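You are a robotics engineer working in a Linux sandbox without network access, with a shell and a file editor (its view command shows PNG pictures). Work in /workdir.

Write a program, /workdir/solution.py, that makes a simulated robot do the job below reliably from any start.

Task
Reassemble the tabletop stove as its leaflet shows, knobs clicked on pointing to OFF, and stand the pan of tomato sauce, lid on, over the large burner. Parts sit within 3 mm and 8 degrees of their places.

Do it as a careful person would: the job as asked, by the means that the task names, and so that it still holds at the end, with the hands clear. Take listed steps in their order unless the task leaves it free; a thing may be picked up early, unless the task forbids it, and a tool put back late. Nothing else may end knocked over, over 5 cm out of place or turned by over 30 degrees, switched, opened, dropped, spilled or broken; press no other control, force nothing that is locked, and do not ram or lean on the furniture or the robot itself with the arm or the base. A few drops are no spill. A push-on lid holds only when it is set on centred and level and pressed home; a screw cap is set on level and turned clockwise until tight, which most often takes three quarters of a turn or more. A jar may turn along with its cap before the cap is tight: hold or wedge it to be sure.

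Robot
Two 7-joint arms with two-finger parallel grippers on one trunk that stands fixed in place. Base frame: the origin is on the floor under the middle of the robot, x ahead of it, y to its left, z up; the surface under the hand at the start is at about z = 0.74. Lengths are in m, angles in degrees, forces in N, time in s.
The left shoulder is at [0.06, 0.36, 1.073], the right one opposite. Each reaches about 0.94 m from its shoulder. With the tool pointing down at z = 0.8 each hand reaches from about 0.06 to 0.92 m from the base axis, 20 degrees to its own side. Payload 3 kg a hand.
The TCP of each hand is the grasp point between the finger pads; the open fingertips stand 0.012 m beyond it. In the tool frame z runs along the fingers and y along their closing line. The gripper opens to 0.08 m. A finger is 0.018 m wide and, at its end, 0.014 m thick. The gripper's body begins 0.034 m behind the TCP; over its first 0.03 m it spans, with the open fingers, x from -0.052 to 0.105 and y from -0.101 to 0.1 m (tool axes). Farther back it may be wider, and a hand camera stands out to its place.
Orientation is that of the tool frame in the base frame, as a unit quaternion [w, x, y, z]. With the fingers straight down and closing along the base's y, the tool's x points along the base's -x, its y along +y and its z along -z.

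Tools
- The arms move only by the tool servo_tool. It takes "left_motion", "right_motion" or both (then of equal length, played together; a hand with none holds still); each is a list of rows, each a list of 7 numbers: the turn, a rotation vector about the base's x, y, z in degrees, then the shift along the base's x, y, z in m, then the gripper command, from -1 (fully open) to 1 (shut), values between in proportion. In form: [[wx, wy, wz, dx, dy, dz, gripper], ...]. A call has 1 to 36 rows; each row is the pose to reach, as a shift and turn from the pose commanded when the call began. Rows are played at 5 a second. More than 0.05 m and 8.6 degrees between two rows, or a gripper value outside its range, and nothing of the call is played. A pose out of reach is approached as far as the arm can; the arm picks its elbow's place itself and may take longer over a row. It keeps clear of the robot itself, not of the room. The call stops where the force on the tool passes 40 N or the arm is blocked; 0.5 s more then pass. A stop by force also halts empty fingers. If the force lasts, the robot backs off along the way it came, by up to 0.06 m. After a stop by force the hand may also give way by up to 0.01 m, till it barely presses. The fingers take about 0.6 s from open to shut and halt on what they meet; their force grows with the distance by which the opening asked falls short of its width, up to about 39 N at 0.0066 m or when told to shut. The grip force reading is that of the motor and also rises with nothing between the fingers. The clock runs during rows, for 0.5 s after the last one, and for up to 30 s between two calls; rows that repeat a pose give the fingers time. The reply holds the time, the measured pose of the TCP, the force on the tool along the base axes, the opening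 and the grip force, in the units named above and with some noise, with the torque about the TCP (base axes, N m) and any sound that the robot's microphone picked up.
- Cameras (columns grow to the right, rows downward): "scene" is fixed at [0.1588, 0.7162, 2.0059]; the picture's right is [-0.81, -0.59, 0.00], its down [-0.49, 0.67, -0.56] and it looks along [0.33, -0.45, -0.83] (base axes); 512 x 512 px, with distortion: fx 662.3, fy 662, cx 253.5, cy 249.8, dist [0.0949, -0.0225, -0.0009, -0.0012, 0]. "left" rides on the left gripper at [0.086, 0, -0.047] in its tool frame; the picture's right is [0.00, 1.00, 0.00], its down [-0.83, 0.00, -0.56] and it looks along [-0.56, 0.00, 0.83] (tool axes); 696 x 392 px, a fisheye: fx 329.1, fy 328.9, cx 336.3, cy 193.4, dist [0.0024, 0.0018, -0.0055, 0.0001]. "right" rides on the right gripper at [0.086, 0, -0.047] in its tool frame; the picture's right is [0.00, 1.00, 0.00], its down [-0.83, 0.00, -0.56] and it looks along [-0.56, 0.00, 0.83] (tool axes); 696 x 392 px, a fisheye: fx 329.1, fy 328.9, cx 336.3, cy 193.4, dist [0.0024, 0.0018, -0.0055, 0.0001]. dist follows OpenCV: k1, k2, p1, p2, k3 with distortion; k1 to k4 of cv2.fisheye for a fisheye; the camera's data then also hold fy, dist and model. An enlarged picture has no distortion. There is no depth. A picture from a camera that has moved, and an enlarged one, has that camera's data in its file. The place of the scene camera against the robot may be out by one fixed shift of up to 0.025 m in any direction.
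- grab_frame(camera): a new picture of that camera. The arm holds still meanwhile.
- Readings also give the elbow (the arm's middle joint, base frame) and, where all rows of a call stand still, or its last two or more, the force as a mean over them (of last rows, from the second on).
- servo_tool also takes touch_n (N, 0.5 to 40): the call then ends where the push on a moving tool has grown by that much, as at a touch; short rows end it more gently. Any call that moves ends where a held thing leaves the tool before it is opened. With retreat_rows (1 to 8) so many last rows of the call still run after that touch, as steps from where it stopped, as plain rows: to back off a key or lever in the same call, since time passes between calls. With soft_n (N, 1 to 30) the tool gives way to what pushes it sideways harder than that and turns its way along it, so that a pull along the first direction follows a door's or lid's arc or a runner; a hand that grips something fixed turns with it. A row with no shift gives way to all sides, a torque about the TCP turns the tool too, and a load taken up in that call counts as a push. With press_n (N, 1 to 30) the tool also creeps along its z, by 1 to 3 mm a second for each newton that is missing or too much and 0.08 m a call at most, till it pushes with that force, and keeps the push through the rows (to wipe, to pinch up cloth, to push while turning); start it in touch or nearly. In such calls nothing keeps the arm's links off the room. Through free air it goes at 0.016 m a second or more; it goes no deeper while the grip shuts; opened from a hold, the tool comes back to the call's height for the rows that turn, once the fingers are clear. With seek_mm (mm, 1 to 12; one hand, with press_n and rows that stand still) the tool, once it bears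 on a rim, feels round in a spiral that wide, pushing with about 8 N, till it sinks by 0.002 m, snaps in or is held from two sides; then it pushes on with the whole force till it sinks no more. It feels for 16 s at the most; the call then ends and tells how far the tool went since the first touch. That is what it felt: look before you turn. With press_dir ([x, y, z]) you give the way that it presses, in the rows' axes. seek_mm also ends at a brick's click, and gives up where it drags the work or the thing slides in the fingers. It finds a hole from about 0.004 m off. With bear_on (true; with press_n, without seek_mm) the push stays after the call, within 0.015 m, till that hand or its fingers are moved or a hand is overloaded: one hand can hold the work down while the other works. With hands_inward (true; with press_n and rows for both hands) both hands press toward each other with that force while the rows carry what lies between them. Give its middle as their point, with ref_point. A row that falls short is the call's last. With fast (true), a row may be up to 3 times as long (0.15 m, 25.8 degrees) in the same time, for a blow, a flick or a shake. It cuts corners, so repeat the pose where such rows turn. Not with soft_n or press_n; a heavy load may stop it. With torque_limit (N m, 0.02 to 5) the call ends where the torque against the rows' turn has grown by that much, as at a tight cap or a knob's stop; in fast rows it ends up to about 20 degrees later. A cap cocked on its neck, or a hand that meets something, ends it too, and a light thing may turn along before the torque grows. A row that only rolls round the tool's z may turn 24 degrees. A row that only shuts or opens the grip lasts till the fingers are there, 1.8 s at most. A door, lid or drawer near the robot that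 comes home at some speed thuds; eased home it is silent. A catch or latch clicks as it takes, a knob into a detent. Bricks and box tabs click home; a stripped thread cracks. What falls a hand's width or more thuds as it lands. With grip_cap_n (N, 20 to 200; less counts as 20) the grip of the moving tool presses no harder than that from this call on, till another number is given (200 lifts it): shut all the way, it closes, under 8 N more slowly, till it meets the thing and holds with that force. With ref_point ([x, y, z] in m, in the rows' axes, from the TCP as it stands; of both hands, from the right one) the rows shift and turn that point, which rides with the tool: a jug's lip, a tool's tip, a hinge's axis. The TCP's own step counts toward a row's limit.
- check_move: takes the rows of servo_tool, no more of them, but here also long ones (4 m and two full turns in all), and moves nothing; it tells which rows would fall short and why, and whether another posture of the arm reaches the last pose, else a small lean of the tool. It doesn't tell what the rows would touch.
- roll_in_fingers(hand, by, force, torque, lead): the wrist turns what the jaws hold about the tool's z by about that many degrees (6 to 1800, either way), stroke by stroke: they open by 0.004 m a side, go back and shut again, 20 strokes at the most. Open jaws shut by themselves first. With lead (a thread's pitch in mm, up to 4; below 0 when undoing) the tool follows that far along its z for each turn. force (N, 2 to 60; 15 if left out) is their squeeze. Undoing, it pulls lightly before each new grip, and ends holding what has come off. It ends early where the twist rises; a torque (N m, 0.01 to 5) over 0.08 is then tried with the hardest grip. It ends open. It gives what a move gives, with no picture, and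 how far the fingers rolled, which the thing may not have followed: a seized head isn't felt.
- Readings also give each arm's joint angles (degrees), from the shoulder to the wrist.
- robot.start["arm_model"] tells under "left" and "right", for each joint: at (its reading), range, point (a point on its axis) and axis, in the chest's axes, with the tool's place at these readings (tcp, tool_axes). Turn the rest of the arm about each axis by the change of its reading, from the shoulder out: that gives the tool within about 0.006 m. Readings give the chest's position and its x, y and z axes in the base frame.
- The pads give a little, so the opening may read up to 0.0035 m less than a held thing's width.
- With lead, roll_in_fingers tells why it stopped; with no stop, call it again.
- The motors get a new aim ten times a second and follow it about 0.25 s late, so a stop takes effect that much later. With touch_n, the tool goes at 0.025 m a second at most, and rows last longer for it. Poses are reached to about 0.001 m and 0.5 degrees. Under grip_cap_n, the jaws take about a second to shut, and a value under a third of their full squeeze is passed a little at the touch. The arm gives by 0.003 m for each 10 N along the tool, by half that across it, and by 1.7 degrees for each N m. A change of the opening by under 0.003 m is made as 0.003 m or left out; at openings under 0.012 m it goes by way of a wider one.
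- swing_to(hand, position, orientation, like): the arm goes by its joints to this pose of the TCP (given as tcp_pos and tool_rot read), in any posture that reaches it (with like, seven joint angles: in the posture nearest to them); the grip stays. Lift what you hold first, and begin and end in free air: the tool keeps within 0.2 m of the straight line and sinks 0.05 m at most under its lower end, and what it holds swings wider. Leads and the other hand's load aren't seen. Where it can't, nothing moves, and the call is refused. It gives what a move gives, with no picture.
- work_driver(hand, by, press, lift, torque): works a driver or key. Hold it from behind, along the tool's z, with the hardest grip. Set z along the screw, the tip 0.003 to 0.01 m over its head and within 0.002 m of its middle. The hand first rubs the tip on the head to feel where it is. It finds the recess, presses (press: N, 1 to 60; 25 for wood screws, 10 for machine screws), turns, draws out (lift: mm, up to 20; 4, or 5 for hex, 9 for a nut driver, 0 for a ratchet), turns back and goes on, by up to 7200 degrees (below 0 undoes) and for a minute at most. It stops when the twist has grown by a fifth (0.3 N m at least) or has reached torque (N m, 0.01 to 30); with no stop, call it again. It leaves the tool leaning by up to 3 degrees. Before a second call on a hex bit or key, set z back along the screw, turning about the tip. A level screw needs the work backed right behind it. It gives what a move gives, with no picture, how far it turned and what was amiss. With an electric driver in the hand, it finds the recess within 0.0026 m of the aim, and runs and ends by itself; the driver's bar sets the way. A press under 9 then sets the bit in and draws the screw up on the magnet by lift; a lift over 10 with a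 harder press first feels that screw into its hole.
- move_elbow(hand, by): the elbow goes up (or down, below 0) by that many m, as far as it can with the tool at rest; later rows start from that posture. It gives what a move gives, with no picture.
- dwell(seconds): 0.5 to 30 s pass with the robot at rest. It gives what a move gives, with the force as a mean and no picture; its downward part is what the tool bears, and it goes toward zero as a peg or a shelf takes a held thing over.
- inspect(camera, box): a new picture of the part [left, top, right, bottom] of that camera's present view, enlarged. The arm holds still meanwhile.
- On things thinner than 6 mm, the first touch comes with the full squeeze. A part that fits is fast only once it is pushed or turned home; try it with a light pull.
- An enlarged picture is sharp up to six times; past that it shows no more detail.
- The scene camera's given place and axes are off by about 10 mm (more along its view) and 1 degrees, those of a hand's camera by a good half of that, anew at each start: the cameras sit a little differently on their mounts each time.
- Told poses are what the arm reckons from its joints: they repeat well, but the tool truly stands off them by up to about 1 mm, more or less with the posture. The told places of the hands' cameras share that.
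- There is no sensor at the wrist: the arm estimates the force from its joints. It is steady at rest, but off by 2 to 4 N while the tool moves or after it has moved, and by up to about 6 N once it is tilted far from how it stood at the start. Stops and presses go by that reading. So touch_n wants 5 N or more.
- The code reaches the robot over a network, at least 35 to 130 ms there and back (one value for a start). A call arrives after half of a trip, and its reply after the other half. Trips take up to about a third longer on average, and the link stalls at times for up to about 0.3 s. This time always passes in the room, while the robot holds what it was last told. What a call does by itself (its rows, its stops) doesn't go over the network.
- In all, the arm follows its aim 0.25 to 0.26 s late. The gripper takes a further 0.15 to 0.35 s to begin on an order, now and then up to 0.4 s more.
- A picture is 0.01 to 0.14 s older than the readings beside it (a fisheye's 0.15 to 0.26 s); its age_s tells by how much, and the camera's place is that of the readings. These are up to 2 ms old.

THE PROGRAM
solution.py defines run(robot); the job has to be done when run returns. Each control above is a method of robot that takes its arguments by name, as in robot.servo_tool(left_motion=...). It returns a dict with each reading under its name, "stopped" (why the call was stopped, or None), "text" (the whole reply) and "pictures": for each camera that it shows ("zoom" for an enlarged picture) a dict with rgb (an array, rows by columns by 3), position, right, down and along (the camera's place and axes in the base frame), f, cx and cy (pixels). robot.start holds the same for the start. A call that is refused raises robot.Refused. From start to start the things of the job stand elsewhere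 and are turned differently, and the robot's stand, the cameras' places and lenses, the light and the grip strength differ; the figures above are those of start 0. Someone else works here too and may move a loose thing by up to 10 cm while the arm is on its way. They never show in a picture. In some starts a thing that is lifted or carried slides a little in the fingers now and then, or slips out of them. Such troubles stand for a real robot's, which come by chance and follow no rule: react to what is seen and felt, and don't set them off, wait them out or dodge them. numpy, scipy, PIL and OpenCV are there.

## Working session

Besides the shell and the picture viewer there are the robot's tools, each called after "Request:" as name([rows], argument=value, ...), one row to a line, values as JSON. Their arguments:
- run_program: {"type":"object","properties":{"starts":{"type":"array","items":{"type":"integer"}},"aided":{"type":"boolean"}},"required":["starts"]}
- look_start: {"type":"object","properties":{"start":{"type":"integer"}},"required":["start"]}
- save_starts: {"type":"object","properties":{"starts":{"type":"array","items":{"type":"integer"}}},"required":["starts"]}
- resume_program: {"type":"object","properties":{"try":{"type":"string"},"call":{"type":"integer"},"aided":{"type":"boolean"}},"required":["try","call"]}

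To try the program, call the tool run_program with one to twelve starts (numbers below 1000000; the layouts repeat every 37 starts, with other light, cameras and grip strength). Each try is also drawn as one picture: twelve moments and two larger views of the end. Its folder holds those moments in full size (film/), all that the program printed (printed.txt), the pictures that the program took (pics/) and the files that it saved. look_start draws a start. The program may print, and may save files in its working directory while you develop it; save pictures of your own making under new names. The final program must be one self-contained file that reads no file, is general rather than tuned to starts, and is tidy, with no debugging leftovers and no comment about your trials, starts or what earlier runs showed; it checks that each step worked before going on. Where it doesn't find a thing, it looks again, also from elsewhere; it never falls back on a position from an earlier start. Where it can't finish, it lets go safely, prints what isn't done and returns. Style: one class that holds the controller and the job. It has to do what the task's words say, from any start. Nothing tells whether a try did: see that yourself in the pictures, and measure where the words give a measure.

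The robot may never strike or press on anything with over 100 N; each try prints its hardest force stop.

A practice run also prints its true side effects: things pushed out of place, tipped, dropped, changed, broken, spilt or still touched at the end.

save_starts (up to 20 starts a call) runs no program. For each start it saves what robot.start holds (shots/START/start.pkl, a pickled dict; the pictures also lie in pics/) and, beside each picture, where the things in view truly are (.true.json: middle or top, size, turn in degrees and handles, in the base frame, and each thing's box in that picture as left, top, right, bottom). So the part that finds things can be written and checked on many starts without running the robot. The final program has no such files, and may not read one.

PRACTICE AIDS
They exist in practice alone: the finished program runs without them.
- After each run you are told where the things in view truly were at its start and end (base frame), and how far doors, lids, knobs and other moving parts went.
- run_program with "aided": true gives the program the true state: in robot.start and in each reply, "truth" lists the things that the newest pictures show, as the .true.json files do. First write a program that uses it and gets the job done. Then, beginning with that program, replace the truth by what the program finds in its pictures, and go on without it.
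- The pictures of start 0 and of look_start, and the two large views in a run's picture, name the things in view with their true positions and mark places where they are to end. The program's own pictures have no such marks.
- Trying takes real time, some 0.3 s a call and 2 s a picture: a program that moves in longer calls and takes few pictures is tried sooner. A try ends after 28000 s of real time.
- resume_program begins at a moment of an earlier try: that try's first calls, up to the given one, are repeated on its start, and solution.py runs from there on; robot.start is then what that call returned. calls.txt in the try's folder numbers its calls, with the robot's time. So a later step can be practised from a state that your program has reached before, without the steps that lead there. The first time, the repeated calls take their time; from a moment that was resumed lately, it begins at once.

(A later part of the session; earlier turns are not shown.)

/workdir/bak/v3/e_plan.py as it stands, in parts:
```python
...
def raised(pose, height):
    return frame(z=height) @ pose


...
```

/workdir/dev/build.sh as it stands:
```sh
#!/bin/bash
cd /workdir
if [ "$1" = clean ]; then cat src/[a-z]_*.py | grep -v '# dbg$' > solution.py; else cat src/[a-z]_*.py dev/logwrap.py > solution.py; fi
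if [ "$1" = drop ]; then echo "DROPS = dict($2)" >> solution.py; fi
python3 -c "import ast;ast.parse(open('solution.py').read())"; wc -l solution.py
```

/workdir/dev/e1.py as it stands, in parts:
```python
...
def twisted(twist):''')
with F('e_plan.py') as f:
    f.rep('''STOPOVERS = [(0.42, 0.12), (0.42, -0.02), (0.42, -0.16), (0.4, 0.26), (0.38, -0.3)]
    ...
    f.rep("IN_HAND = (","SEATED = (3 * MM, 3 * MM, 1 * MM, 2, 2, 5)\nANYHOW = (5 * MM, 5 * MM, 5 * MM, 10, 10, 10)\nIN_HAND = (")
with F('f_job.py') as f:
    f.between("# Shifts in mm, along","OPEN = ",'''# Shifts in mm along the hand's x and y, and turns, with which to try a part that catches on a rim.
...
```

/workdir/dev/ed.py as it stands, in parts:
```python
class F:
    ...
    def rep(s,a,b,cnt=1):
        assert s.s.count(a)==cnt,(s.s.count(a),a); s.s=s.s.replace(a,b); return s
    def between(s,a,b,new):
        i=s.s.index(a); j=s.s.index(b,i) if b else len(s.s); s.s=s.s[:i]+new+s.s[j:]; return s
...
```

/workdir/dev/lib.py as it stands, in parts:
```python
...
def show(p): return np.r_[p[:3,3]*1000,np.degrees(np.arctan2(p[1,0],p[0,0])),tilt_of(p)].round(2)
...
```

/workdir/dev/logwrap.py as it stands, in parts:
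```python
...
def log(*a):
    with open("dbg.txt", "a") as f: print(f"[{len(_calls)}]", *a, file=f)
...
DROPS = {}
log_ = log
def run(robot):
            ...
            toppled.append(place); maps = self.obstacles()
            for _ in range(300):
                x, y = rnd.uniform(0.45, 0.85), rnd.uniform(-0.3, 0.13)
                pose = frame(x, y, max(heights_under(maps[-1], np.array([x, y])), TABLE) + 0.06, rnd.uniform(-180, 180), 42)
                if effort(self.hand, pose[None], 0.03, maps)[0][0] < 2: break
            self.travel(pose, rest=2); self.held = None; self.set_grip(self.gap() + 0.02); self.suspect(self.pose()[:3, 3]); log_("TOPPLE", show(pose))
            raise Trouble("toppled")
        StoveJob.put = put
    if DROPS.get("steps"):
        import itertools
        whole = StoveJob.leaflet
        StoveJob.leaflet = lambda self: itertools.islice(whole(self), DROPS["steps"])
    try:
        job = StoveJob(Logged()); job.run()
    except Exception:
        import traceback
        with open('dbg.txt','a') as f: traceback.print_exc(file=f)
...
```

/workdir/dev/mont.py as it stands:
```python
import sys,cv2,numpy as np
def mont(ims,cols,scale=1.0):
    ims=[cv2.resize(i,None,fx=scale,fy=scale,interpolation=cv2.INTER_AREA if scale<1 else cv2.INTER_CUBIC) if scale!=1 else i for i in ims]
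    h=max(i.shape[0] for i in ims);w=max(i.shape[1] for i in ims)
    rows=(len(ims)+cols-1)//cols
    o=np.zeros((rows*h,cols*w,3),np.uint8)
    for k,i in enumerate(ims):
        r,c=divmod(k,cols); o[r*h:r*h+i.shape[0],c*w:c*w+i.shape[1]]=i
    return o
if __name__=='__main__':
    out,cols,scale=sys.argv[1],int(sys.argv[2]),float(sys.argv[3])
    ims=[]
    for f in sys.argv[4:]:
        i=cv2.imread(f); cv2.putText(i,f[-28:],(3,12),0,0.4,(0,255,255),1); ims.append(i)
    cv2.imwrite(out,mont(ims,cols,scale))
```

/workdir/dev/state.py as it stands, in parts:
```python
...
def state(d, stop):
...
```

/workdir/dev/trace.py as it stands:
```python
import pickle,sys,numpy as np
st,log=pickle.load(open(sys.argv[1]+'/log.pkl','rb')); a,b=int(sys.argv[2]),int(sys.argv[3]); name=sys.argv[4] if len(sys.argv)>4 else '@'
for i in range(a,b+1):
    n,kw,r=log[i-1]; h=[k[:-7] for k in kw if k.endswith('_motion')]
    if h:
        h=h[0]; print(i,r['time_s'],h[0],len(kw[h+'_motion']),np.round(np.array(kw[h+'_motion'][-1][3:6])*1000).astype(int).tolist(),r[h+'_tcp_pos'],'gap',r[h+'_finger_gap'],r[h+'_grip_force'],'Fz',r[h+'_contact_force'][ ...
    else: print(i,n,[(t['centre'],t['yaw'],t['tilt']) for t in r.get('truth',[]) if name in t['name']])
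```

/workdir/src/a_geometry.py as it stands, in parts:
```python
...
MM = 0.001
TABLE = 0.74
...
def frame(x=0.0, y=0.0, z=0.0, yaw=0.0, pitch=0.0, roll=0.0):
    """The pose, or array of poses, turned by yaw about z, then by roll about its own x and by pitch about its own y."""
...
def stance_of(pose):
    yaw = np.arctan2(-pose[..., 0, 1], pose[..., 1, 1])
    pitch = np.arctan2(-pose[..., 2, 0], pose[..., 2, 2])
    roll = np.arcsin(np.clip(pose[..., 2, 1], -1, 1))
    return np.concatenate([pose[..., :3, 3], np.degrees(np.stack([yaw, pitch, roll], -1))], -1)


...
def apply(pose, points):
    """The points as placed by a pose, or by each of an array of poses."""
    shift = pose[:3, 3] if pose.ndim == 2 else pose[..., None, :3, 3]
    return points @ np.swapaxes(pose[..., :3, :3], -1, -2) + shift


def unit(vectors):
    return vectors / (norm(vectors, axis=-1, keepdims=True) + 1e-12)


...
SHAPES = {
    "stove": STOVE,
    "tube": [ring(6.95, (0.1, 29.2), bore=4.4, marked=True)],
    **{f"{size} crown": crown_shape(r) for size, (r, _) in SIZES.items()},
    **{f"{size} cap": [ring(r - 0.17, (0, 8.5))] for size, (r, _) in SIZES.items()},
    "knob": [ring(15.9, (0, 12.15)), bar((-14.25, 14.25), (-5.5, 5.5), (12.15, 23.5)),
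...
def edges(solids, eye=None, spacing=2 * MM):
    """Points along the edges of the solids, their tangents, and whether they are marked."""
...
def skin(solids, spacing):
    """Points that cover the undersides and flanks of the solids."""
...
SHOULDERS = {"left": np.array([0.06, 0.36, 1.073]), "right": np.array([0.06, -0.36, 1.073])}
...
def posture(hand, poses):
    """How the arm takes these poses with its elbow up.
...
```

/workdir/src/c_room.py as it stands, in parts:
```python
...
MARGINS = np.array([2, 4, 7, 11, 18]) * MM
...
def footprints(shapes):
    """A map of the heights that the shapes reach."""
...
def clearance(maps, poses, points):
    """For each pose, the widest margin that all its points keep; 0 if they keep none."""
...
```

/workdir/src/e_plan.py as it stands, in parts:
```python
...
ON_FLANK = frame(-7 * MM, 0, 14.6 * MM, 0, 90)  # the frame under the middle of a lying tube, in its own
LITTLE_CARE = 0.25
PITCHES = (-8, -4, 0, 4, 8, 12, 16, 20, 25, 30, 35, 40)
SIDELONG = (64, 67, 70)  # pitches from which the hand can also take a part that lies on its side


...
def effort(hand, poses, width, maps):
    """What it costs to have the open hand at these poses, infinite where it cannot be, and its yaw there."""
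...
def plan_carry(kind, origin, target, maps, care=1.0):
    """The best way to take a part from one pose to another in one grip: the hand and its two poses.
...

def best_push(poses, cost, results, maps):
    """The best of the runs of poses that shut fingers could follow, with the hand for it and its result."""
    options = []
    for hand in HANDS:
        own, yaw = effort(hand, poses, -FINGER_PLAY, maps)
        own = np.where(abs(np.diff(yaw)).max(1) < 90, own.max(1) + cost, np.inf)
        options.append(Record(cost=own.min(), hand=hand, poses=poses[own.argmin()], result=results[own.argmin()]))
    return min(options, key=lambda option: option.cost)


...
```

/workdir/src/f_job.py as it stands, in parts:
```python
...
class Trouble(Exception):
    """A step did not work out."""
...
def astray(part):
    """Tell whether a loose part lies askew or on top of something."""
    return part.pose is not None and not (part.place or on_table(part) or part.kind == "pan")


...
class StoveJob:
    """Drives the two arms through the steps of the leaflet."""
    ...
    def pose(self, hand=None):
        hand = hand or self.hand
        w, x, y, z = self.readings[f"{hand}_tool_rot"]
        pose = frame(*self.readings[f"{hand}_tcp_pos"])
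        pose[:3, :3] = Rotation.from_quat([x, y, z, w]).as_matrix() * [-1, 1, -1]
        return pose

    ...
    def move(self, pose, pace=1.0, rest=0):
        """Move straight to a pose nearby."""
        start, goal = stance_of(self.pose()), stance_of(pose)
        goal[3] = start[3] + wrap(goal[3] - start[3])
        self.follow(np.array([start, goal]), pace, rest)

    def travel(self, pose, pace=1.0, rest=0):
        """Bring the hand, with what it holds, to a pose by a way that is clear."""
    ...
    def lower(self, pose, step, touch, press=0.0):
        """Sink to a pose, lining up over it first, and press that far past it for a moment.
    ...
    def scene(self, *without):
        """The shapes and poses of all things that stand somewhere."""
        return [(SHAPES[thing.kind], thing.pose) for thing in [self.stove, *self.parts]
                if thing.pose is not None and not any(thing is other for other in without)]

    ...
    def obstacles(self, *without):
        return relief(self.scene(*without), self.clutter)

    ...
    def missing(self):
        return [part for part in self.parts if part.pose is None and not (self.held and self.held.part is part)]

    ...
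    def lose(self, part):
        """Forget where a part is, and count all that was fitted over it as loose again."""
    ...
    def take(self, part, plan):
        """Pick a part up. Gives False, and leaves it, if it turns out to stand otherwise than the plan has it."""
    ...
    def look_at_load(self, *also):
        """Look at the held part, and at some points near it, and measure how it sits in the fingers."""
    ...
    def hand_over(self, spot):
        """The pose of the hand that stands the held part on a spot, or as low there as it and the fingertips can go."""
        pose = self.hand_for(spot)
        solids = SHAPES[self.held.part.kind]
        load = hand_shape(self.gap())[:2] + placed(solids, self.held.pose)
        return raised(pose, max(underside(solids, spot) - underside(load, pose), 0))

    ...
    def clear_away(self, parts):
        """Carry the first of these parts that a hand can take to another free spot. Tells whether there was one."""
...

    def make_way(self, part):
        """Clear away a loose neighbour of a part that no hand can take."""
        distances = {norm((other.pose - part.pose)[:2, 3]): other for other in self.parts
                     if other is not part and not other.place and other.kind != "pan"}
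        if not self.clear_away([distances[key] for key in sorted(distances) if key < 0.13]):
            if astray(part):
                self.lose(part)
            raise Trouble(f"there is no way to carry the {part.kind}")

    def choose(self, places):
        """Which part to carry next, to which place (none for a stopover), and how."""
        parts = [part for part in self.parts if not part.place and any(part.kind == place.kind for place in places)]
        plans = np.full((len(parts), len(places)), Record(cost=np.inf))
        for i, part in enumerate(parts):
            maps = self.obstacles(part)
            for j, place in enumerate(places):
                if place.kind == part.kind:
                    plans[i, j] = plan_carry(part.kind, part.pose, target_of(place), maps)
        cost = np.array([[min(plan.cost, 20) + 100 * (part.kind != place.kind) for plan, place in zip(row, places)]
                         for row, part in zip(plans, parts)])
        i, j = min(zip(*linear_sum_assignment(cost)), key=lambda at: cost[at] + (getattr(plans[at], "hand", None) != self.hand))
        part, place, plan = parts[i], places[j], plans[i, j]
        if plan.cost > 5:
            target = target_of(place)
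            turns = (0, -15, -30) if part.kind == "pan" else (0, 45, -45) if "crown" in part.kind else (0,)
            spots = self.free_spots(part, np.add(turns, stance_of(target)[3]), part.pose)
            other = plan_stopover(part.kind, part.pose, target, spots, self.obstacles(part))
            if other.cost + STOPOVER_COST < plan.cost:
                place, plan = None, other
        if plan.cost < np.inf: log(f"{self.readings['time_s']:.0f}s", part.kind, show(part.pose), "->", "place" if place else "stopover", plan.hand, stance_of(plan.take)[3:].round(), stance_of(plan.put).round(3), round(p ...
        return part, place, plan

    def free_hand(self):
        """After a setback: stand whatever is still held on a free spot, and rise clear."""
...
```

```bash
cd /workdir; cat dev/state.py dev/lib.py dev/t_lying.py; python3 - <<'E'
import glob,re,numpy as np
z=[]
for f in sorted(glob.glob('runs/02[0-7]*/dbg.txt')):
    for l in open(f):
        m=re.match(r'\[(\d+)\]    base \[(.*)\] ([\d.]+) (\d+)',l)
        if m:
            v=[float(x) for x in m.group(2).split()]
            z.append((abs(v[2]),v[2],f[5:17],m.group(1),m.group(3),m.group(4)))
z.sort(reverse=True); print(len(z), np.percentile([a[0] for a in z],[50,90,99,99.9])); print(z[:14])
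E
```

```text
"""Replay a run up to a call with the run's own code and pickle the job state."""
import sys, types, pickle, glob, cv2, os
sys.path.insert(0,'/workdir/dev')
from replay import Fake, Done, load, rgb
def state(d, stop):
    f=f'/workdir/view/state_{os.path.basename(d)}_{stop}.pkl'
    if os.path.exists(f): return pickle.load(open(f,'rb'))
    src=open(d+'/solution.py').read().split('# ---- development only')[0]
    m={}; exec(src,m); m['log']=lambda *a:None; m['dump']=lambda *a:None; m['show']=lambda p:0
    R=Fake(d,stop); job=m['StoveJob'](R); R.job=job
    try: job.run()
    except Done: pass
    S={k:v for k,v in vars(job).items() if k!='robot'}; S['readings']={k:v for k,v in S['readings'].items() if k!='pictures'}
    pickle.dump(S,open(f,'wb')); return S
import sys,glob,pickle,time,warnings
sys.path.insert(0,'/workdir/dev')
from mont import mont
for _f in sorted(glob.glob('/workdir/src/[a-z]_*.py')): exec(compile(open(_f).read(),_f,'exec'))
np.set_printoptions(suppress=True,precision=3,linewidth=220)
def oldview(f,mount=MOUNT,gap=0.08):
    d=pickle.load(open(f,'rb')); t,R=d['pose']; H=np.eye(4); H[:3,:3]=R@np.diag([-1,1,-1]); H[:3,3]=t
    return view_of(list(d['pictures'].values())[0],H,mount,gap)
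def draw(v,items,others=(),gamma=0.7,flip=True,text=''):
    im=((v.rgb[...,::-1]/255.)**gamma*255).astype(np.uint8).copy()
    for k,(s,p) in enumerate(items):
        P,_=outline(v,s,p,others)
        for q in project(v,P): cv2.circle(im,tuple(int(round(x*8)) for x in q),10 if v.lens is None else 3,[(0,255,0),(255,0,255),(255,255,0)][k%3],-1,cv2.LINE_AA,3)
    if flip: im=im[::-1,::-1].copy()
    cv2.putText(im,text,(4,22),0,0.7,(0,255,255),2)
    return im
def show(p): return np.r_[p[:3,3]*1000,np.degrees(np.arctan2(p[1,0],p[0,0])),tilt_of(p)].round(2)
def survey_of(d):
    s=pickle.load(open(d+'/survey.pkl','rb')); V=[]
    for h in s['views']:
        for v in s['views'][h]:
            v.image=view_of(dict(rgb=v.rgb,f=1,cx=0,cy=0),v.hand,MOUNT,0.08).image; V.append(v)
    return V,s
from lib import *
import lib, state
lib.log=lambda *a:None
S=state.state('../runs/024_start225',100)
class R: start={}; Refused=Exception
job=StoveJob(R); vars(job).update(S)
tube=[q for q in job.parts if q.kind=='tube' and not q.place][0]; rng=np.random.default_rng(int(sys.argv[1]))
print(show(job.stove.pose), MAP_CORNER[0]+CELL*np.argmax(job.clutter[:,int(0.72/CELL)]>0))
def desc(p): return 'NONE' if p.cost==np.inf else f"{p.hand} take {stance_of(p.take)[3:].round()} put {stance_of(p.put).round(2)} {'LAY' if tilt_of(p.target)>45 else 'up'} {p.cost:.1f}"
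for k in range(int(sys.argv[2])):
    x,y,b=(rng.uniform(0.745,0.875),rng.uniform(-0.08,0.13),rng.uniform(0,360)) if sys.argv[1]=="1" else (rng.uniform(0.4,0.52),rng.uniform(-0.35,0.15),rng.uniform(0,360))
    tube.pose=frame(x,y,TABLE+0.007,b,90)@frame(z=-0.0146)
    t0=time.time(); p=job.plan_away(tube); print(round(x,3),round(y,3),round(wrap(b,180)),desc(p),round(time.time()-t0),flush=True)
    if p.cost<np.inf and tilt_of(p.target)>45:
        tube.pose=p.target@p.turn; print('      then',desc(job.plan_away(tube)))
2120 [0.1 0.5 1.  1.6]
[(2.1, -2.1, '021_start211', '215', '0.74', '230'), (1.9, -1.9, '021_start211', '450', '0.79', '225'), (1.6, 1.6, '020_start206', '391', '0.78', '125'), (1.6, -1.6, '020_start204', '433', '0.73', '161'), (1.5, 1.5, '021_start211', '116', '0.78', '237'), (1.5, -1.5, '027_start242', '123', '0.81', '241'), (1.4, -1.4, '027_start240', '422', '0.67', '121'), (1.4, -1.4, '020_start209', '249', '0.61', '168'), (1.4, -1.4, '020_start200', '397', '0.85', '115'), (1.3, 1.3, '021_start211', '253', '0.81', '256'), (1.3, -1.3, '027_start239', '417', '0.76', '306'), (1.2, 1.2, '027_start242', '219', '0.85', '232'), (1.2, -1.2, '021_start211', '93', '0.75', '267'), (1.2, -1.2, '020_start209', '372', '0.81', '86')]
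```

```bash
cd /workdir; python3 - <<'E'
import glob,re,numpy as np,collections
S=collections.defaultdict(list)
mv=[]
for f in sorted(glob.glob('runs/0[12]*/dbg.txt')):
    if f[5:8]<'018': continue
    kind=None; stage=0; known={}
    for l in open(f):
        m=re.match(r'\[\d+\] \d+s ([a-z ]+) \[(.*?)\] -> (\w+)',l)
        if m: kind=m.group(1).split()[-1]; to=m.group(3); stage=0; known[m.group(1)]=np.array([float(x) for x in m.group(2).split()[:2]])
        if ' gap ' in l: stage=1
        if 'TROUBLE' in l or 'CHECK' in l: stage=0
        m=re.match(r'\[(\d+)\]    short ([-\d.]+)',l)
        if m and stage and to=='place': S[kind].append(float(m.group(2)))
        m=re.match(r'\[(\d+)\] found ([a-z ]+) \[(.*?)\]',l)
        if m:
            p=np.array([float(x) for x in m.group(3).split()[:2]])
            d=min(np.linalg.norm(p-(60,360)),np.linalg.norm(p-(60,-360)))
            if d>872 and m.group(2)!='pan': mv.append((round(d),m.group(2),f[5:17],m.group(1),tuple(p.round())))
for k,v in S.items():
    v=np.array(v); print(k,len(v),'ok pct',np.percentile(v[v<1.4],[1,50,99]).round(1),'rest',np.sort(v[v>=1.0]).round(1).tolist()[:70])
seen=set()
for m in sorted(mv,reverse=True):
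    if (m[1],m[2]) not in seen: seen.add((m[1],m[2])); print(m[:4],[float(x) for x in m[4]])
E
```

```text
tube 283 ok pct [-0.4  0.1  0.5] rest [10.3, 10.9, 11.0, 11.1, 11.1, 11.2, 11.3, 11.4, 11.4, 11.6, 11.6, 11.6, 11.7, 11.7, 11.7, 11.7, 11.7, 11.7, 11.7, 11.7, 11.7, 11.7, 11.7, 11.7, 11.8, 11.8, 11.8, 11.8, 11.9, 11.9, 11.9, 11.9, 11.9, 11.9, 11.9, 11.9, 11.9, 11.9, 12.0, 12.0, 12.0, 12.0, 12.0, 12.0, 12.0, 12.0, 12.0, 12.0, 12.1, 12.1, 12.1, 12.1, 12.1, 12.1, 12.1, 12.1, 12.1, 12.1, 12.1, 12.1, 12.2, 12.2, 12.2, 12.2, 12.2, 12.2, 12.3, 12.3, 12.3, 12.3]
crown 367 ok pct [-0.2  0.3  1.1] rest [1.0, 1.1, 1.1, 1.4, 1.5, 1.5, 1.5, 1.5, 1.5, 1.6, 1.6, 1.6, 1.6, 1.7, 1.8, 2.0, 2.1, 2.1, 2.2, 2.2, 2.2, 2.4, 2.6, 2.7, 2.8, 2.9, 2.9, 2.9, 3.0, 3.0, 3.0, 3.0, 3.1, 3.1, 3.1, 3.1, 3.2, 3.2, 3.2, 3.3, 3.3, 3.3, 3.3, 3.4, 3.4, 3.5, 3.5, 3.6, 3.7, 3.8, 3.8, 4.4, 4.4, 4.4, 4.5, 4.5, 4.6, 4.7, 4.7, 4.8, 4.8, 4.9, 4.9, 4.9, 5.0, 5.0, 5.3, 5.4, 5.5, 5.5]
cap 317 ok pct [-0.9 -0.2  0.6] rest [3.8, 4.0, 4.1, 4.1, 4.1, 4.1, 4.1, 4.2, 4.2, 4.2, 4.2, 4.2, 4.2, 4.2, 4.2, 4.2, 4.2, 4.2, 4.2, 4.3, 4.3, 4.3, 4.3, 4.3, 4.3, 4.3, 4.3, 4.3, 4.3, 4.3, 4.3, 4.4, 4.4, 4.4, 4.4, 4.4, 4.4, 4.5, 4.5, 4.5, 4.5, 4.5, 4.5, 4.5, 4.5, 4.6, 4.6, 4.6, 4.6, 4.6, 4.6, 4.6, 4.6, 4.6, 4.6, 4.6, 4.6, 4.6, 4.6, 4.6, 4.6, 4.7, 4.7, 4.7, 4.7, 4.7, 4.7, 4.7, 4.7, 4.7]
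knob 251 ok pct [-0.9  0.2  1.3] rest [1.0, 1.0, 1.0, 1.0, 1.0, 1.0, 1.0, 1.0, 1.0, 1.0, 1.0, 1.0, 1.0, 1.0, 1.0, 1.1, 1.1, 1.1, 1.1, 1.1, 1.1, 1.1, 1.1, 1.2, 1.2, 1.2, 1.2, 1.2, 1.2, 1.2, 1.2, 1.2, 1.2, 1.2, 1.2, 1.2, 1.2, 1.2, 1.2, 1.2, 1.2, 1.2, 1.3, 1.3, 1.3, 1.3, 1.3, 1.3, 1.3, 1.3, 1.4, 1.4, 1.4, 1.4, 1.4, 1.4, 1.4, 1.4, 1.4, 1.4, 1.5, 1.5, 1.5, 1.7, 1.7, 11.2]
stand 117 ok pct [-0.4  0.   0.6] rest [1.0]
pan 38 ok pct [-1.1 -0.1  0.7] rest []
lid 39 ok pct [-1.1 -0.5  0.2] rest [3.1]
(915, 'medium crown', '027_start238', '414') [959.0, 191.0]
(887, 'knob', '018_start109', '549') [933.0, -206.0]
(886, 'medium crown', '027_start241', '40') [943.0, 287.0]
(885, 'medium crown', '020_start204', '40') [942.0, 288.0]
(881, 'medium crown', '018_start131', '362') [937.0, 276.0]
(880, 'medium crown', '027_start242', '252') [936.0, 277.0]
(880, 'medium crown', '020_start205', '40') [936.0, 276.0]
(880, 'medium crown', '020_start168', '40') [936.0, 276.0]
(880, 'medium crown', '019_start131', '40') [936.0, 276.0]
(879, 'medium crown', '027_start236', '40') [938.0, 303.0]
(878, 'medium crown', '020_start201', '40') [932.0, 263.0]
(877, 'medium crown', '024_start214', '40') [935.0, 302.0]
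(874, 'tube', '018_start107', '147') [857.0, -3.0]
(873, 'medium crown', '020_start207', '40') [923.0, 229.0]
(872, 'medium crown', '027_start245', '40') [927.0, 264.0]
(872, 'medium crown', '027_start244', '40') [922.0, 229.0]
```

```bash
cd /workdir; python3 - <<'E'
import sys; sys.path.insert(0,'dev')
from ed import F
with F('e_plan.py') as f:
    f.rep('''def best_push(''','''def plan_rake(kind, pose, stand, maps):
    """The best way to put a stand's ring round a part that is far out, and the shift that then draws it well within reach."""
    middle, radius = cv2.minEnclosingCircle(apply(pose, edges(SHAPES[kind])[0])[:, :2].astype(np.float32))
    x, y = min((shoulder[:2] - middle for shoulder in SHOULDERS.values()), key=norm)
    play, length = SHAPES["stand"][0].bore - radius - RAKE_PLAY, np.hypot(x, y) - EASY_REACH
    if play > 0 and length > 0.02:
        for turn in (0, 15, -15, 30, -30):
            toward = frame(*middle, TABLE, np.degrees(np.arctan2(y, x)) + turn)
            target, shifts = toward @ frame(play, yaw=45), frame(*np.outer(toward[:3, 0], np.linspace(0, length, 6)))
            if clearance(maps, shifts @ target, skin(SHAPES["stand"], 6 * MM)).min() >= MARGINS[1]:
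                plan = plan_carry("stand", stand, target, maps, LITTLE_CARE)
                if plan.cost < np.inf and effort(plan.hand, shifts @ plan.put, plan.width, maps)[0].max() < np.inf:
                    return Record(**vars(plan), shift=shifts[-1, :3, 3])
    return Record(cost=np.inf)


def best_push(''')
    f.rep('''LITTLE_CARE = 0.25
''','''LITTLE_CARE = 0.25
EASY_REACH = 0.83  # from a shoulder, along the table
RAKE_PLAY = 5 * MM  # between a part and the ring that is put round it
''')
with F('f_job.py') as f:
    f.between('''    def make_way(self, part):''','''    def choose(self''','''    def rake_in(self, part):
        """Draw a part that is out of reach nearer, with the ring of a stand. Tells whether there was a way."""
        stands = [other for other in self.parts if other.kind == "stand" and not other.place and other is not part]
        plans = [plan_rake(part.kind, part.pose, stand.pose, self.obstacles(part, stand)) for stand in stands]
        stand, plan = min(zip(stands, plans), key=lambda pair: pair[1].cost, default=(None, Record(cost=np.inf)))
        log("rake", part.kind, show(part.pose), [round(plan.cost, 1) for plan in plans])  # dbg
        if plan.cost < np.inf: log(f"{self.readings['time_s']:.0f}s", "stand", show(stand.pose), "->", "rake", plan.hand, stance_of(plan.take)[3:].round(), stance_of(plan.put).round(3), plan.shift)  # dbg
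        if plan.cost < np.inf and self.take(stand, plan):
            spot, back = plan.target @ plan.turn, -RAKE_PLAY * unit(plan.shift)
            self.travel(raised(self.hand_over(spot), 0.045), self.held.pace, rest=2)
            self.look_at_load()
            self.move(raised(self.hand_over(spot), 0.035), self.held.pace / 3)
            low = raised(self.hand_over(spot), 1.5 * MM)
            if self.lower(low, 3 * MM, 9) > 4 * MM:
                raise Trouble(f"the stand does not go round the {part.kind}")
            part.pose = frame(*plan.shift + back) @ part.pose
            self.move(frame(*plan.shift) @ low, 0.15)
            self.move(frame(*plan.shift + back) @ low, 0.15)
            self.move(raised(self.pose(), 0.02), 0.2)
            self.free_hand()
        return plan.cost < np.inf

    def make_way(self, part):
        """For a part that no hand can take: draw it nearer, or clear away a loose neighbour."""
        distances = {norm((other.pose - part.pose)[:2, 3]): other for other in self.parts
                     if other is not part and not other.place and other.kind != "pan"}
        if not (self.rake_in(part) or self.clear_away([distances[key] for key in sorted(distances) if key < 0.16])):
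            if astray(part):
                self.lose(part)
            raise Trouble(f"there is no way to carry the {part.kind}")

''')
E
cat dev/ed.py; sed -n '/def rake_in/,/def choose/p' src/f_job.py | tail -15
cat > dev/t_rake.py <<'E'
from lib import *
import lib, state
lib.log=lambda *a:None
S=state.state('../runs/027_start238',200)
class R: start={}; Refused=Exception
job=StoveJob(R); vars(job).update(S)
for q in job.parts: print(q.kind, None if q.pose is None else show(q.pose), bool(q.place))
def desc(p): return 'NONE' if p.cost==np.inf else f"{p.hand} take {stance_of(p.take)[3:].round()} put {stance_of(p.put).round(3)} {p.shift} {p.cost:.1f}"
part=[q for q in job.parts if q.kind=='medium crown'][0]
for x,y in [(0.958,0.19),(0.98,0.22),(1.0,0.25),(1.01,0.3),(1.02,0.33),(0.96,0.14),(0.99,0.4)]:
    part.pose=frame(x,y,TABLE,-47); t0=time.time()
    print(x,y,round(np.hypot(x-.06,y-.36),3),[desc(plan_rake(part.kind,part.pose,s.pose,job.obstacles(part,s))) for s in job.parts if s.kind=='stand'],round(time.time()-t0),flush=True)
E
cd dev; timeout 560 python t_rake.py
```

```text
class F:
    def __init__(s,p): s.p='/workdir/src/'+p; s.s=open(s.p).read()
    def rep(s,a,b,cnt=1):
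        assert s.s.count(a)==cnt,(s.s.count(a),a); s.s=s.s.replace(a,b); return s
    def between(s,a,b,new):
        i=s.s.index(a); j=s.s.index(b,i) if b else len(s.s); s.s=s.s[:i]+new+s.s[j:]; return s
    def __enter__(s): return s
    def __exit__(s,t,*a):
        if t is None: open(s.p,'w').write(s.s)
            self.move(frame(*plan.shift + back) @ low, 0.15)
            self.move(raised(self.pose(), 0.02), 0.2)
            self.free_hand()
        return plan.cost < np.inf

    def make_way(self, part):
        """For a part that no hand can take: draw it nearer, or clear away a loose neighbour."""
        distances = {norm((other.pose - part.pose)[:2, 3]): other for other in self.parts
                     if other is not part and not other.place and other.kind != "pan"}
        if not (self.rake_in(part) or self.clear_away([distances[key] for key in sorted(distances) if key < 0.16])):
            if astray(part):
                self.lose(part)
            raise Trouble(f"there is no way to carry the {part.kind}")

    def choose(self, places):
Setback: the medium crown is not between the fingers.
Setback: there is no way to carry the medium crown.
Setback: there is no way to carry the medium crown.
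tube [621.41  39.6  794.05  -4.53   0.27] True
tube [ 635.34 -105.26  794.08   -4.53    0.06] True
tube [ 649.17 -249.1   794.31   -4.53    0.31] True
large crown [622.1   39.93 806.16   5.57   0.08] True
medium crown [957.95 190.32 740.   -46.87   0.  ] False
small crown [ 649.61 -249.01  806.42    7.12    0.1 ] True
large cap [794.86 -98.1  740.    -0.     0.  ] False
medium cap [ 824.91 -182.77  740.     -0.      0.  ] False
small cap [ 784.24 -270.09  740.     -0.      0.  ] False
knob [ 484.01 -383.48  740.    -11.16    0.  ] False
knob [ 488.66 -457.33  740.    -32.04    0.  ] False
knob [ 433.13 -530.62  740.     87.67    0.  ] False
stand [552.43 393.22 740.    20.95   0.  ] False
stand [570.37 210.65 740.     5.86   0.  ] False
stand [757.26 217.67 740.     7.94   0.  ] False
pan [ 878.57 -425.92  740.   -101.69    0.  ] False
lid [ 676.94 -454.94  740.      0.      0.  ] False
0.958 0.19 0.914 ['left take [66. 40.  0.] put [  0.904   0.237   0.795 139.454  40.      0.   ] [-0.061  0.052 -0.   ] 2.5', 'left take [51. 40.  0.] put [  0.904   0.237   0.795 139.454  40.      0.   ] [-0.061  0.052 -0.   ] 2.5', 'left take [-127.   40.    0.] put [  0.904   0.237   0.795 139.454  40.      0.   ] [-0.061  0.052 -0.   ] 3.4'] 1
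0.98 0.22 0.931 ['left take [66. 50.  0.] put [  0.923   0.266   0.795 141.526  50.      0.   ] [-0.076  0.06  -0.   ] 2.8', 'left take [51. 50.  0.] put [  0.923   0.266   0.795 141.526  50.      0.   ] [-0.076  0.06  -0.   ] 2.9', 'left take [-127.   40.    0.] put [  0.925   0.265   0.795 141.526  40.      0.   ] [-0.076  0.06  -0.   ] 4.0'] 1
1.0 0.25 0.946 ['NONE', 'NONE', 'NONE'] 1
1.01 0.3 0.952 ['NONE', 'NONE', 'NONE'] 1
1.02 0.33 0.96 ['NONE', 'NONE', 'NONE'] 1
0.96 0.14 0.926 ['NONE', 'NONE', 'NONE'] 0
0.99 0.4 0.931 ['left take [-114.   40.    0.] put [   0.931    0.367    0.795 -147.318   40.       0.   ] [-0.082 -0.053 -0.   ] 2.1', 'left take [-129.   40.    0.] put [   0.931    0.367    0.795 -147.318   40.       0.   ] [-0.082 -0.053 -0.   ] 2.3', 'left take [-127.   40.    0.] put [   0.931    0.367    0.795 -147.318   40.       0.   ] [-0.082 -0.053 -0.   ] 2.1'] 1
```

```bash
cd /workdir/dev; cat > t_rake2.py <<'E'
from lib import *
import lib, state
lib.log=lambda *a:None
S=state.state('../runs/027_start238',200)
class R: start={}; Refused=Exception
job=StoveJob(R); vars(job).update(S)
h=np.maximum(footprints(job.scene()),(TABLE+job.clutter)*(job.clutter>0))
im=cv2.applyColorMap(np.uint8(np.clip((h-0.72)/0.15,0,1)*255),cv2.COLORMAP_JET)[::-1,::-1]
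pic=cv2.imread('../runs/027_start238/film.png')
cv2.imwrite('../view/a.png',cv2.resize(im,None,fx=1.5,fy=1.5,interpolation=0))
for p in (40,45,50):
  for z in (0.757,0.795):
    d=np.arange(0.86,0.92,0.001); s=posture('left',frame(0.06+d,0.36,z,180,p)).slack; print(p,z,d[s>0].max())
E
python t_rake2.py
```

```text
Traceback (most recent call last):
  File "/workdir/dev/t_rake2.py", line 13, in <module>
    d=np.arange(0.86,0.92,0.001); s=posture('left',frame(0.06+d,0.36,z,180,p)).slack; print(p,z,d[s>0].max())
                                                                                                ~~~~~~~~~~^^
ValueError: zero-size array to reduction operation maximum which has no identity
```

View /workdir/view/a.png

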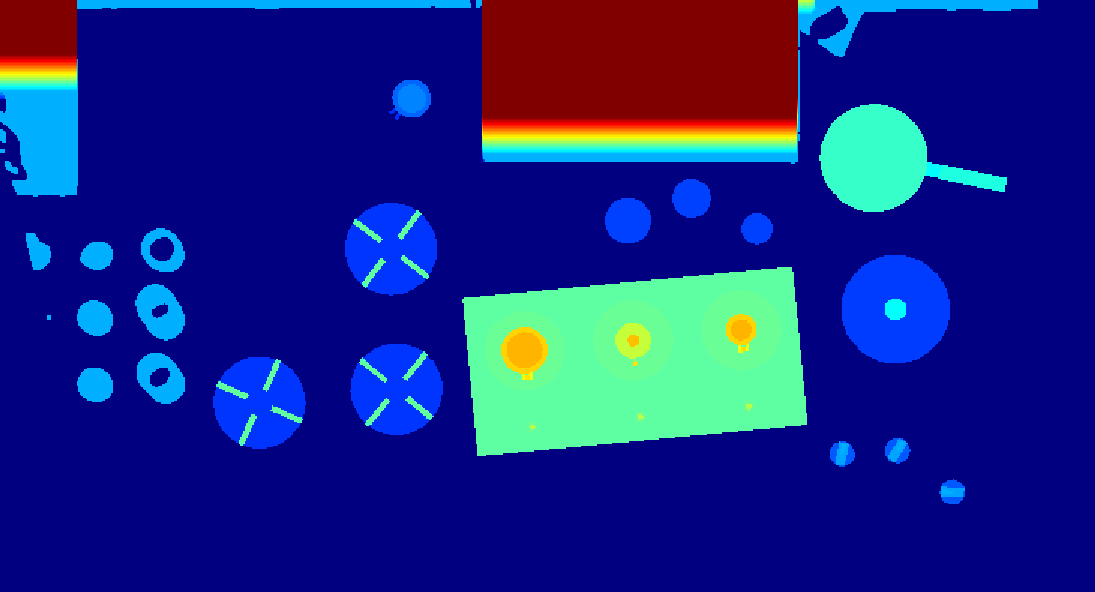

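```bash
cd /workdir; python3 - <<'E'
s=open('dev/logwrap.py').read()
s=s.replace('''    if DROPS.get("steps"):''','''    if DROPS.get("rake"):
        plain_adv, raked = StoveJob.advance, []
        def advance(self):
            global EASY_REACH
            if self.surveyed and not self.missing() and not self.mishaps:
                for name in ("tube", "cap", "crown"):
                    if name not in raked:
                        raked.append(name)
                        far = lambda p: min(norm(p.pose[:2, 3] - s[:2]) for s in SHOULDERS.values())
                        for part in sorted((p for p in self.parts if name in p.kind and not p.place), key=far, reverse=True):
                            EASY_REACH = far(part) - 0.06
                            try:
                                if self.rake_in(part): log_("RAKED", part.kind, show(part.pose)); return
                            finally: EASY_REACH = 0.83
            plain_adv(self)
        StoveJob.advance = advance
    if DROPS.get("steps"):''')
open('dev/logwrap.py','w').write(s)
E
dev/build.sh drop "steps=2"
```

```text
1867 solution.py
```

Request:
run_program(starts=[238], aided=true)

```text
start 238: the program ran to its end; ended at 420 s after 199 calls; force stops 1, the hardest at 40 N; side effects: none; picture: runs/028_start238/film.png
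truly, at the start (base frame, m): tabletop stove middle [0.607, -0.108, 0.779], turned -85.0 degrees; mixer tube middle [0.816, 0.077, 0.755], turned -88.0 degrees; large burner crown middle [0.696, 0.347, 0.749], turned -77.0 degrees; large flame cap middle [0.795, -0.098, 0.745], turned -85.0 degrees; pan stand middle [0.569, 0.211, 0.766], turned -84.0 degrees; mixer tube middle [0.83, 0.034, 0.755], turned -61.0 degrees; medium burner crown middle [0.929, 0.266, 0.749], turned -135.0 degrees; medium flame cap middle [0.825, -0.183, 0.745], turned -94.0 degrees; pan stand middle [0.757, 0.218, 0.766], turned -82.0 degrees; mixer tube middle [0.779, -0.039, 0.755], turned -60.0 degrees; small burner crown middle [0.9, 0.38, 0.749], turned 2.0 degrees; small flame cap middle [0.784, -0.27, 0.745], turned -81.0 degrees; pan stand middle [0.552, 0.393, 0.766], turned -69.0 degrees; small sauce pan middle [0.867, -0.479, 0.762], turned -102.0 degrees; pan lid middle [0.677, -0.454, 0.759], turned -95.0 degrees; control knob middle [0.484, -0.383, 0.752], turned -101.0 degrees
truly, at the end (base frame, m): tabletop stove middle [0.607, -0.108, 0.779], turned -85.0 degrees; mixer tube middle [0.636, -0.105, 0.809], turned -93.0 degrees; large burner crown middle [0.616, 0.039, 0.815], turned -85.0 degrees; large flame cap middle [0.795, -0.098, 0.745], turned -85.0 degrees; pan stand middle [0.569, 0.211, 0.766], turned -84.0 degrees; mixer tube middle [0.649, -0.249, 0.809], turned -65.0 degrees; medium burner crown middle [0.632, -0.105, 0.815], turned -85.0 degrees; medium flame cap middle [0.825, -0.183, 0.745], turned -94.0 degrees; pan stand middle [0.757, 0.218, 0.766], turned -82.0 degrees; mixer tube middle [0.621, 0.039, 0.809], turned -66.0 degrees; small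 burner crown middle [0.644, -0.25, 0.815], turned -84.0 degrees; small flame cap middle [0.784, -0.27, 0.745], turned -81.0 degrees; pan stand middle [0.552, 0.393, 0.766], turned -69.0 degrees; small sauce pan middle [0.867, -0.479, 0.762], turned -102.0 degrees; pan lid middle [0.677, -0.454, 0.759], turned -95.0 degrees; control knob middle [0.484, -0.383, 0.752], turned -101.0 degrees
Not done. Still to be fitted: large cap, medium cap, small cap, knob, knob, knob, stand, stand, stand, pan, lid.
```

```bash
cd /workdir; grep -B8 -A8 "limit" runs/028_start238/dbg.txt; dev/build.sh drop "steps=2,rake=1"; n=$(grep "limit" runs/028_start238/dbg.txt | sed 's/\[\([0-9]*\)\].*/\1/'); python dev/trace.py runs/028_start238 $((n-4)) $((n+3))
```

```text
[51]    hold [ 0.2 -0.1  0.4] [ 0.1  2.8 -0.1] 0.83 56
[51]    base [-0.  -0.1  0.1] 0.85 283
[53]    hold [ 0.1 -0.  -0.1] [-0.   0.3  0. ] 0.87 56
[53]    base [-0.1 -0.   0. ] 0.77 534
[55]    ! the force on the tool changed by as much as w None
[55]    short 12.3 off [1.  0.3] push 0.7
[57]    hold [0.  0.  0.1] [ 0.4  0.5 -0.6] 0.86 56
[59]    short 0.3 off [0.4 0. ] push 5.4
[60]    ! the force on the tool passed its limit at 40  None
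[63]    base [-0.2 -0.3  0.3] 0.81 256
[63]    CHECK tube [ 0.5  0.  -0.2] [-0.1  0.1 -0. ] 0.85 61
[63] 152s tube [830.4  33.7 740.    0.    0. ] -> place left [150.  20.   0.] [  0.648  -0.249   0.823 145.473  20.061  -0.01 ] 2.2
[67]    above [829.5  33.3 739.7   0.    0. ] 0.87 81 
[68]    short -0.3 off [-0.3 -0. ] push 0.0
[69]    close [829.9  33.2 740.2  -0.    0.1] 0.95 81 off [-0.9 -0.3  0.5]
[71]    gap 0.0134 of 0.014
[75]    hold [-0.1  0.1  0. ] [-0.4 -0.2 -1.1] 0.9 52
1867 solution.py
56 144.0 l 1 [0, 0, 2] [0.6341, -0.1042, 0.8339] gap 0.0132 29.3 Fz -1.6  
57 inspect []
58 145.2 l 1 [0, -1, 1] [0.634, -0.1051, 0.836] gap 0.0132 28.5 Fz -1.8  
59 148.2 l 12 [0, 0, -16] [0.6345, -0.1048, 0.8211] gap 0.0132 28.3 Fz 3.6  
60 149.4 l 3 [0, 0, 0] [0.6342, -0.1047, 0.8207] gap 0.0211 0.1 Fz 0.7 stopped in row 1 (left hand): the force on the tool passed i 
61 150.6 l 3 [0, 0, 20] [0.6341, -0.1045, 0.8398] gap 0.0211 0.0 Fz -2.1  
62 152.1 l 4 [0, 0, 50] [0.634, -0.1047, 0.891] gap 0.0211 0.1 Fz -0.7  
63 inspect []
```

Request:
run_program(starts=[248,249,250], aided=true)

```text
start 248: the program ran to its end; ended at 492 s after 261 calls; force stops 0; side effects: none; picture: runs/029_start248/film.png
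truly, at the start (base frame, m): tabletop stove middle [0.592, -0.12, 0.779], turned -82.0 degrees; mixer tube middle [0.795, 0.097, 0.755], turned -107.0 degrees; large burner crown middle [0.686, 0.35, 0.749], turned -77.0 degrees; large flame cap middle [0.806, -0.111, 0.745], turned -89.0 degrees; pan stand middle [0.582, 0.209, 0.766], turned -110.0 degrees; mixer tube middle [0.758, 0.089, 0.755], turned -120.0 degrees; medium burner crown middle [0.887, 0.319, 0.749], turned -86.0 degrees; medium flame cap middle [0.798, -0.208, 0.745], turned -101.0 degrees; pan stand middle [0.755, 0.2, 0.766], turned -100.0 degrees; mixer tube middle [0.767, -0.006, 0.755], turned -109.0 degrees; small burner crown middle [0.8, 0.325, 0.749], turned -53.0 degrees; small flame cap middle [0.797, -0.299, 0.745], turned -127.0 degrees; pan stand middle [0.562, 0.384, 0.766], turned -95.0 degrees; small sauce pan middle [0.847, -0.493, 0.762], turned -97.0 degrees; pan lid middle [0.677, -0.45, 0.759], turned -90.0 degrees; control knob middle [0.56, -0.393, 0.752], turned -77.0 degrees
truly, at the end (base frame, m): tabletop stove middle [0.592, -0.12, 0.779], turned -82.0 degrees; mixer tube middle [0.62, -0.116, 0.809], turned -111.0 degrees; large burner crown middle [0.594, 0.027, 0.815], turned -82.0 degrees; large flame cap middle [0.806, -0.111, 0.745], turned -89.0 degrees; pan stand middle [0.582, 0.209, 0.766], turned -110.0 degrees; mixer tube middle [0.599, 0.028, 0.809], turned -123.0 degrees; medium burner crown middle [0.615, -0.116, 0.815], turned -82.0 degrees; medium flame cap middle [0.798, -0.208, 0.745], turned -101.0 degrees; pan stand middle [0.4, -0.219, 0.766], turned -84.0 degrees; mixer tube middle [0.641, -0.259, 0.809], turned -62.0 degrees; small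 burner crown middle [0.636, -0.26, 0.815], turned -82.0 degrees; small flame cap middle [0.797, -0.299, 0.745], turned -127.0 degrees; pan stand middle [0.721, 0.241, 0.766], turned -140.0 degrees; small sauce pan middle [0.847, -0.493, 0.762], turned -97.0 degrees; pan lid middle [0.677, -0.45, 0.759], turned -90.0 degrees; control knob middle [0.56, -0.393, 0.752], turned -77.0 degrees
Setback: something has been moved.
Not done. Still to be fitted: large cap, medium cap, small cap, knob, knob, knob, stand, stand, stand, pan, lid.

start 249: the program ran to its end; ended at 471 s after 224 calls; force stops 0; side effects: none; picture: runs/029_start249/film.png
truly, at the start (base frame, m): tabletop stove middle [0.594, -0.126, 0.779], turned -84.0 degrees; mixer tube middle [0.8, 0.097, 0.755], turned -54.0 degrees; large burner crown middle [0.723, 0.339, 0.749], turned -82.0 degrees; large flame cap middle [0.773, -0.135, 0.745], turned -95.0 degrees; pan stand middle [0.61, 0.198, 0.766], turned -86.0 degrees; mixer tube middle [0.781, 0.055, 0.755], turned -64.0 degrees; medium burner crown middle [0.925, 0.33, 0.749], turned -159.0 degrees; medium flame cap middle [0.768, -0.226, 0.745], turned -89.0 degrees; pan stand middle [0.834, 0.199, 0.766], turned -82.0 degrees; mixer tube middle [0.807, 0.005, 0.755], turned -98.0 degrees; small burner crown middle [0.824, 0.358, 0.749], turned -43.0 degrees; small flame cap middle [0.819, -0.313, 0.745], turned -85.0 degrees; pan stand middle [0.591, 0.401, 0.766], turned -74.0 degrees; small sauce pan middle [0.817, -0.507, 0.763], turned -91.0 degrees; pan lid middle [0.677, -0.45, 0.759], turned -90.0 degrees; control knob middle [0.533, -0.393, 0.752], turned -72.0 degrees
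truly, at the end (base frame, m): tabletop stove middle [0.594, -0.126, 0.779], turned -84.0 degrees; mixer tube middle [0.622, -0.124, 0.809], turned -59.0 degrees; large burner crown middle [0.604, 0.02, 0.815], turned -84.0 degrees; large flame cap middle [0.773, -0.135, 0.745], turned -95.0 degrees; pan stand middle [0.61, 0.198, 0.766], turned -86.0 degrees; mixer tube middle [0.608, 0.021, 0.809], turned -59.0 degrees; medium burner crown middle [0.618, -0.124, 0.815], turned -85.0 degrees; medium flame cap middle [0.768, -0.226, 0.745], turned -89.0 degrees; pan stand middle [0.918, 0.169, 0.766], turned -83.0 degrees; mixer tube middle [0.636, -0.268, 0.809], turned -114.0 degrees; small burner crown middle [0.631, -0.268, 0.815], turned -84.0 degrees; small flame cap middle [0.819, -0.313, 0.745], turned -85.0 degrees; pan stand middle [0.76, 0.201, 0.766], turned -44.0 degrees; small sauce pan middle [0.817, -0.507, 0.763], turned -91.0 degrees; pan lid middle [0.677, -0.45, 0.759], turned -90.0 degrees; control knob middle [0.533, -0.393, 0.752], turned -72.0 degrees
Setback: the stand is not between the fingers.
Not done. Still to be fitted: large cap, medium cap, small cap, knob, knob, knob, stand, stand, stand, pan, lid.

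start 250: the program ran to its end; ended at 398 s after 209 calls; force stops 0; side effects: none; picture: runs/029_start250/film.png
truly, at the start (base frame, m): tabletop stove middle [0.63, -0.098, 0.779], turned -87.0 degrees; mixer tube middle [0.837, -0.015, 0.755], turned -64.0 degrees; large burner crown middle [0.724, 0.284, 0.749], turned -94.0 degrees; large flame cap middle [0.801, -0.089, 0.745], turned -76.0 degrees; pan stand middle [0.564, 0.215, 0.766], turned -85.0 degrees; mixer tube middle [0.773, 0.042, 0.755], turned -97.0 degrees; medium burner crown middle [0.868, 0.335, 0.749], turned -140.0 degrees; medium flame cap middle [0.798, -0.179, 0.745], turned -93.0 degrees; pan stand middle [0.85, 0.203, 0.766], turned -90.0 degrees; mixer tube middle [0.773, 0.008, 0.755], turned -84.0 degrees; small burner crown middle [0.779, 0.361, 0.749], turned -18.0 degrees; small flame cap middle [0.816, -0.262, 0.745], turned -78.0 degrees; pan stand middle [0.566, 0.403, 0.766], turned -100.0 degrees; small sauce pan middle [0.877, -0.5, 0.762], turned -122.0 degrees; pan lid middle [0.677, -0.45, 0.759], turned -90.0 degrees; control knob middle [0.49, -0.359, 0.752], turned -102.0 degrees
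truly, at the end (base frame, m): tabletop stove middle [0.63, -0.098, 0.779], turned -87.0 degrees; mixer tube middle [0.665, -0.242, 0.809], turned -61.0 degrees; large burner crown middle [0.647, 0.048, 0.815], turned -88.0 degrees; large flame cap middle [0.801, -0.089, 0.745], turned -76.0 degrees; pan stand middle [0.564, 0.215, 0.766], turned -85.0 degrees; mixer tube middle [0.652, 0.048, 0.809], turned -94.0 degrees; medium burner crown middle [0.654, -0.097, 0.815], turned -87.0 degrees; medium flame cap middle [0.798, -0.179, 0.745], turned -93.0 degrees; pan stand middle [0.42, 0.221, 0.766], turned -60.0 degrees; mixer tube middle [0.659, -0.097, 0.809], turned -85.0 degrees; small burner crown middle [0.661, -0.242, 0.815], turned -87.0 degrees; small flame cap middle [0.816, -0.262, 0.745], turned -78.0 degrees; pan stand middle [0.566, 0.403, 0.766], turned -100.0 degrees; small sauce pan middle [0.877, -0.5, 0.762], turned -122.0 degrees; pan lid middle [0.677, -0.45, 0.759], turned -90.0 degrees; control knob middle [0.49, -0.359, 0.752], turned -102.0 degrees
Not done. Still to be fitted: large cap, medium cap, small cap, knob, knob, knob, stand, stand, stand, pan, lid.
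```

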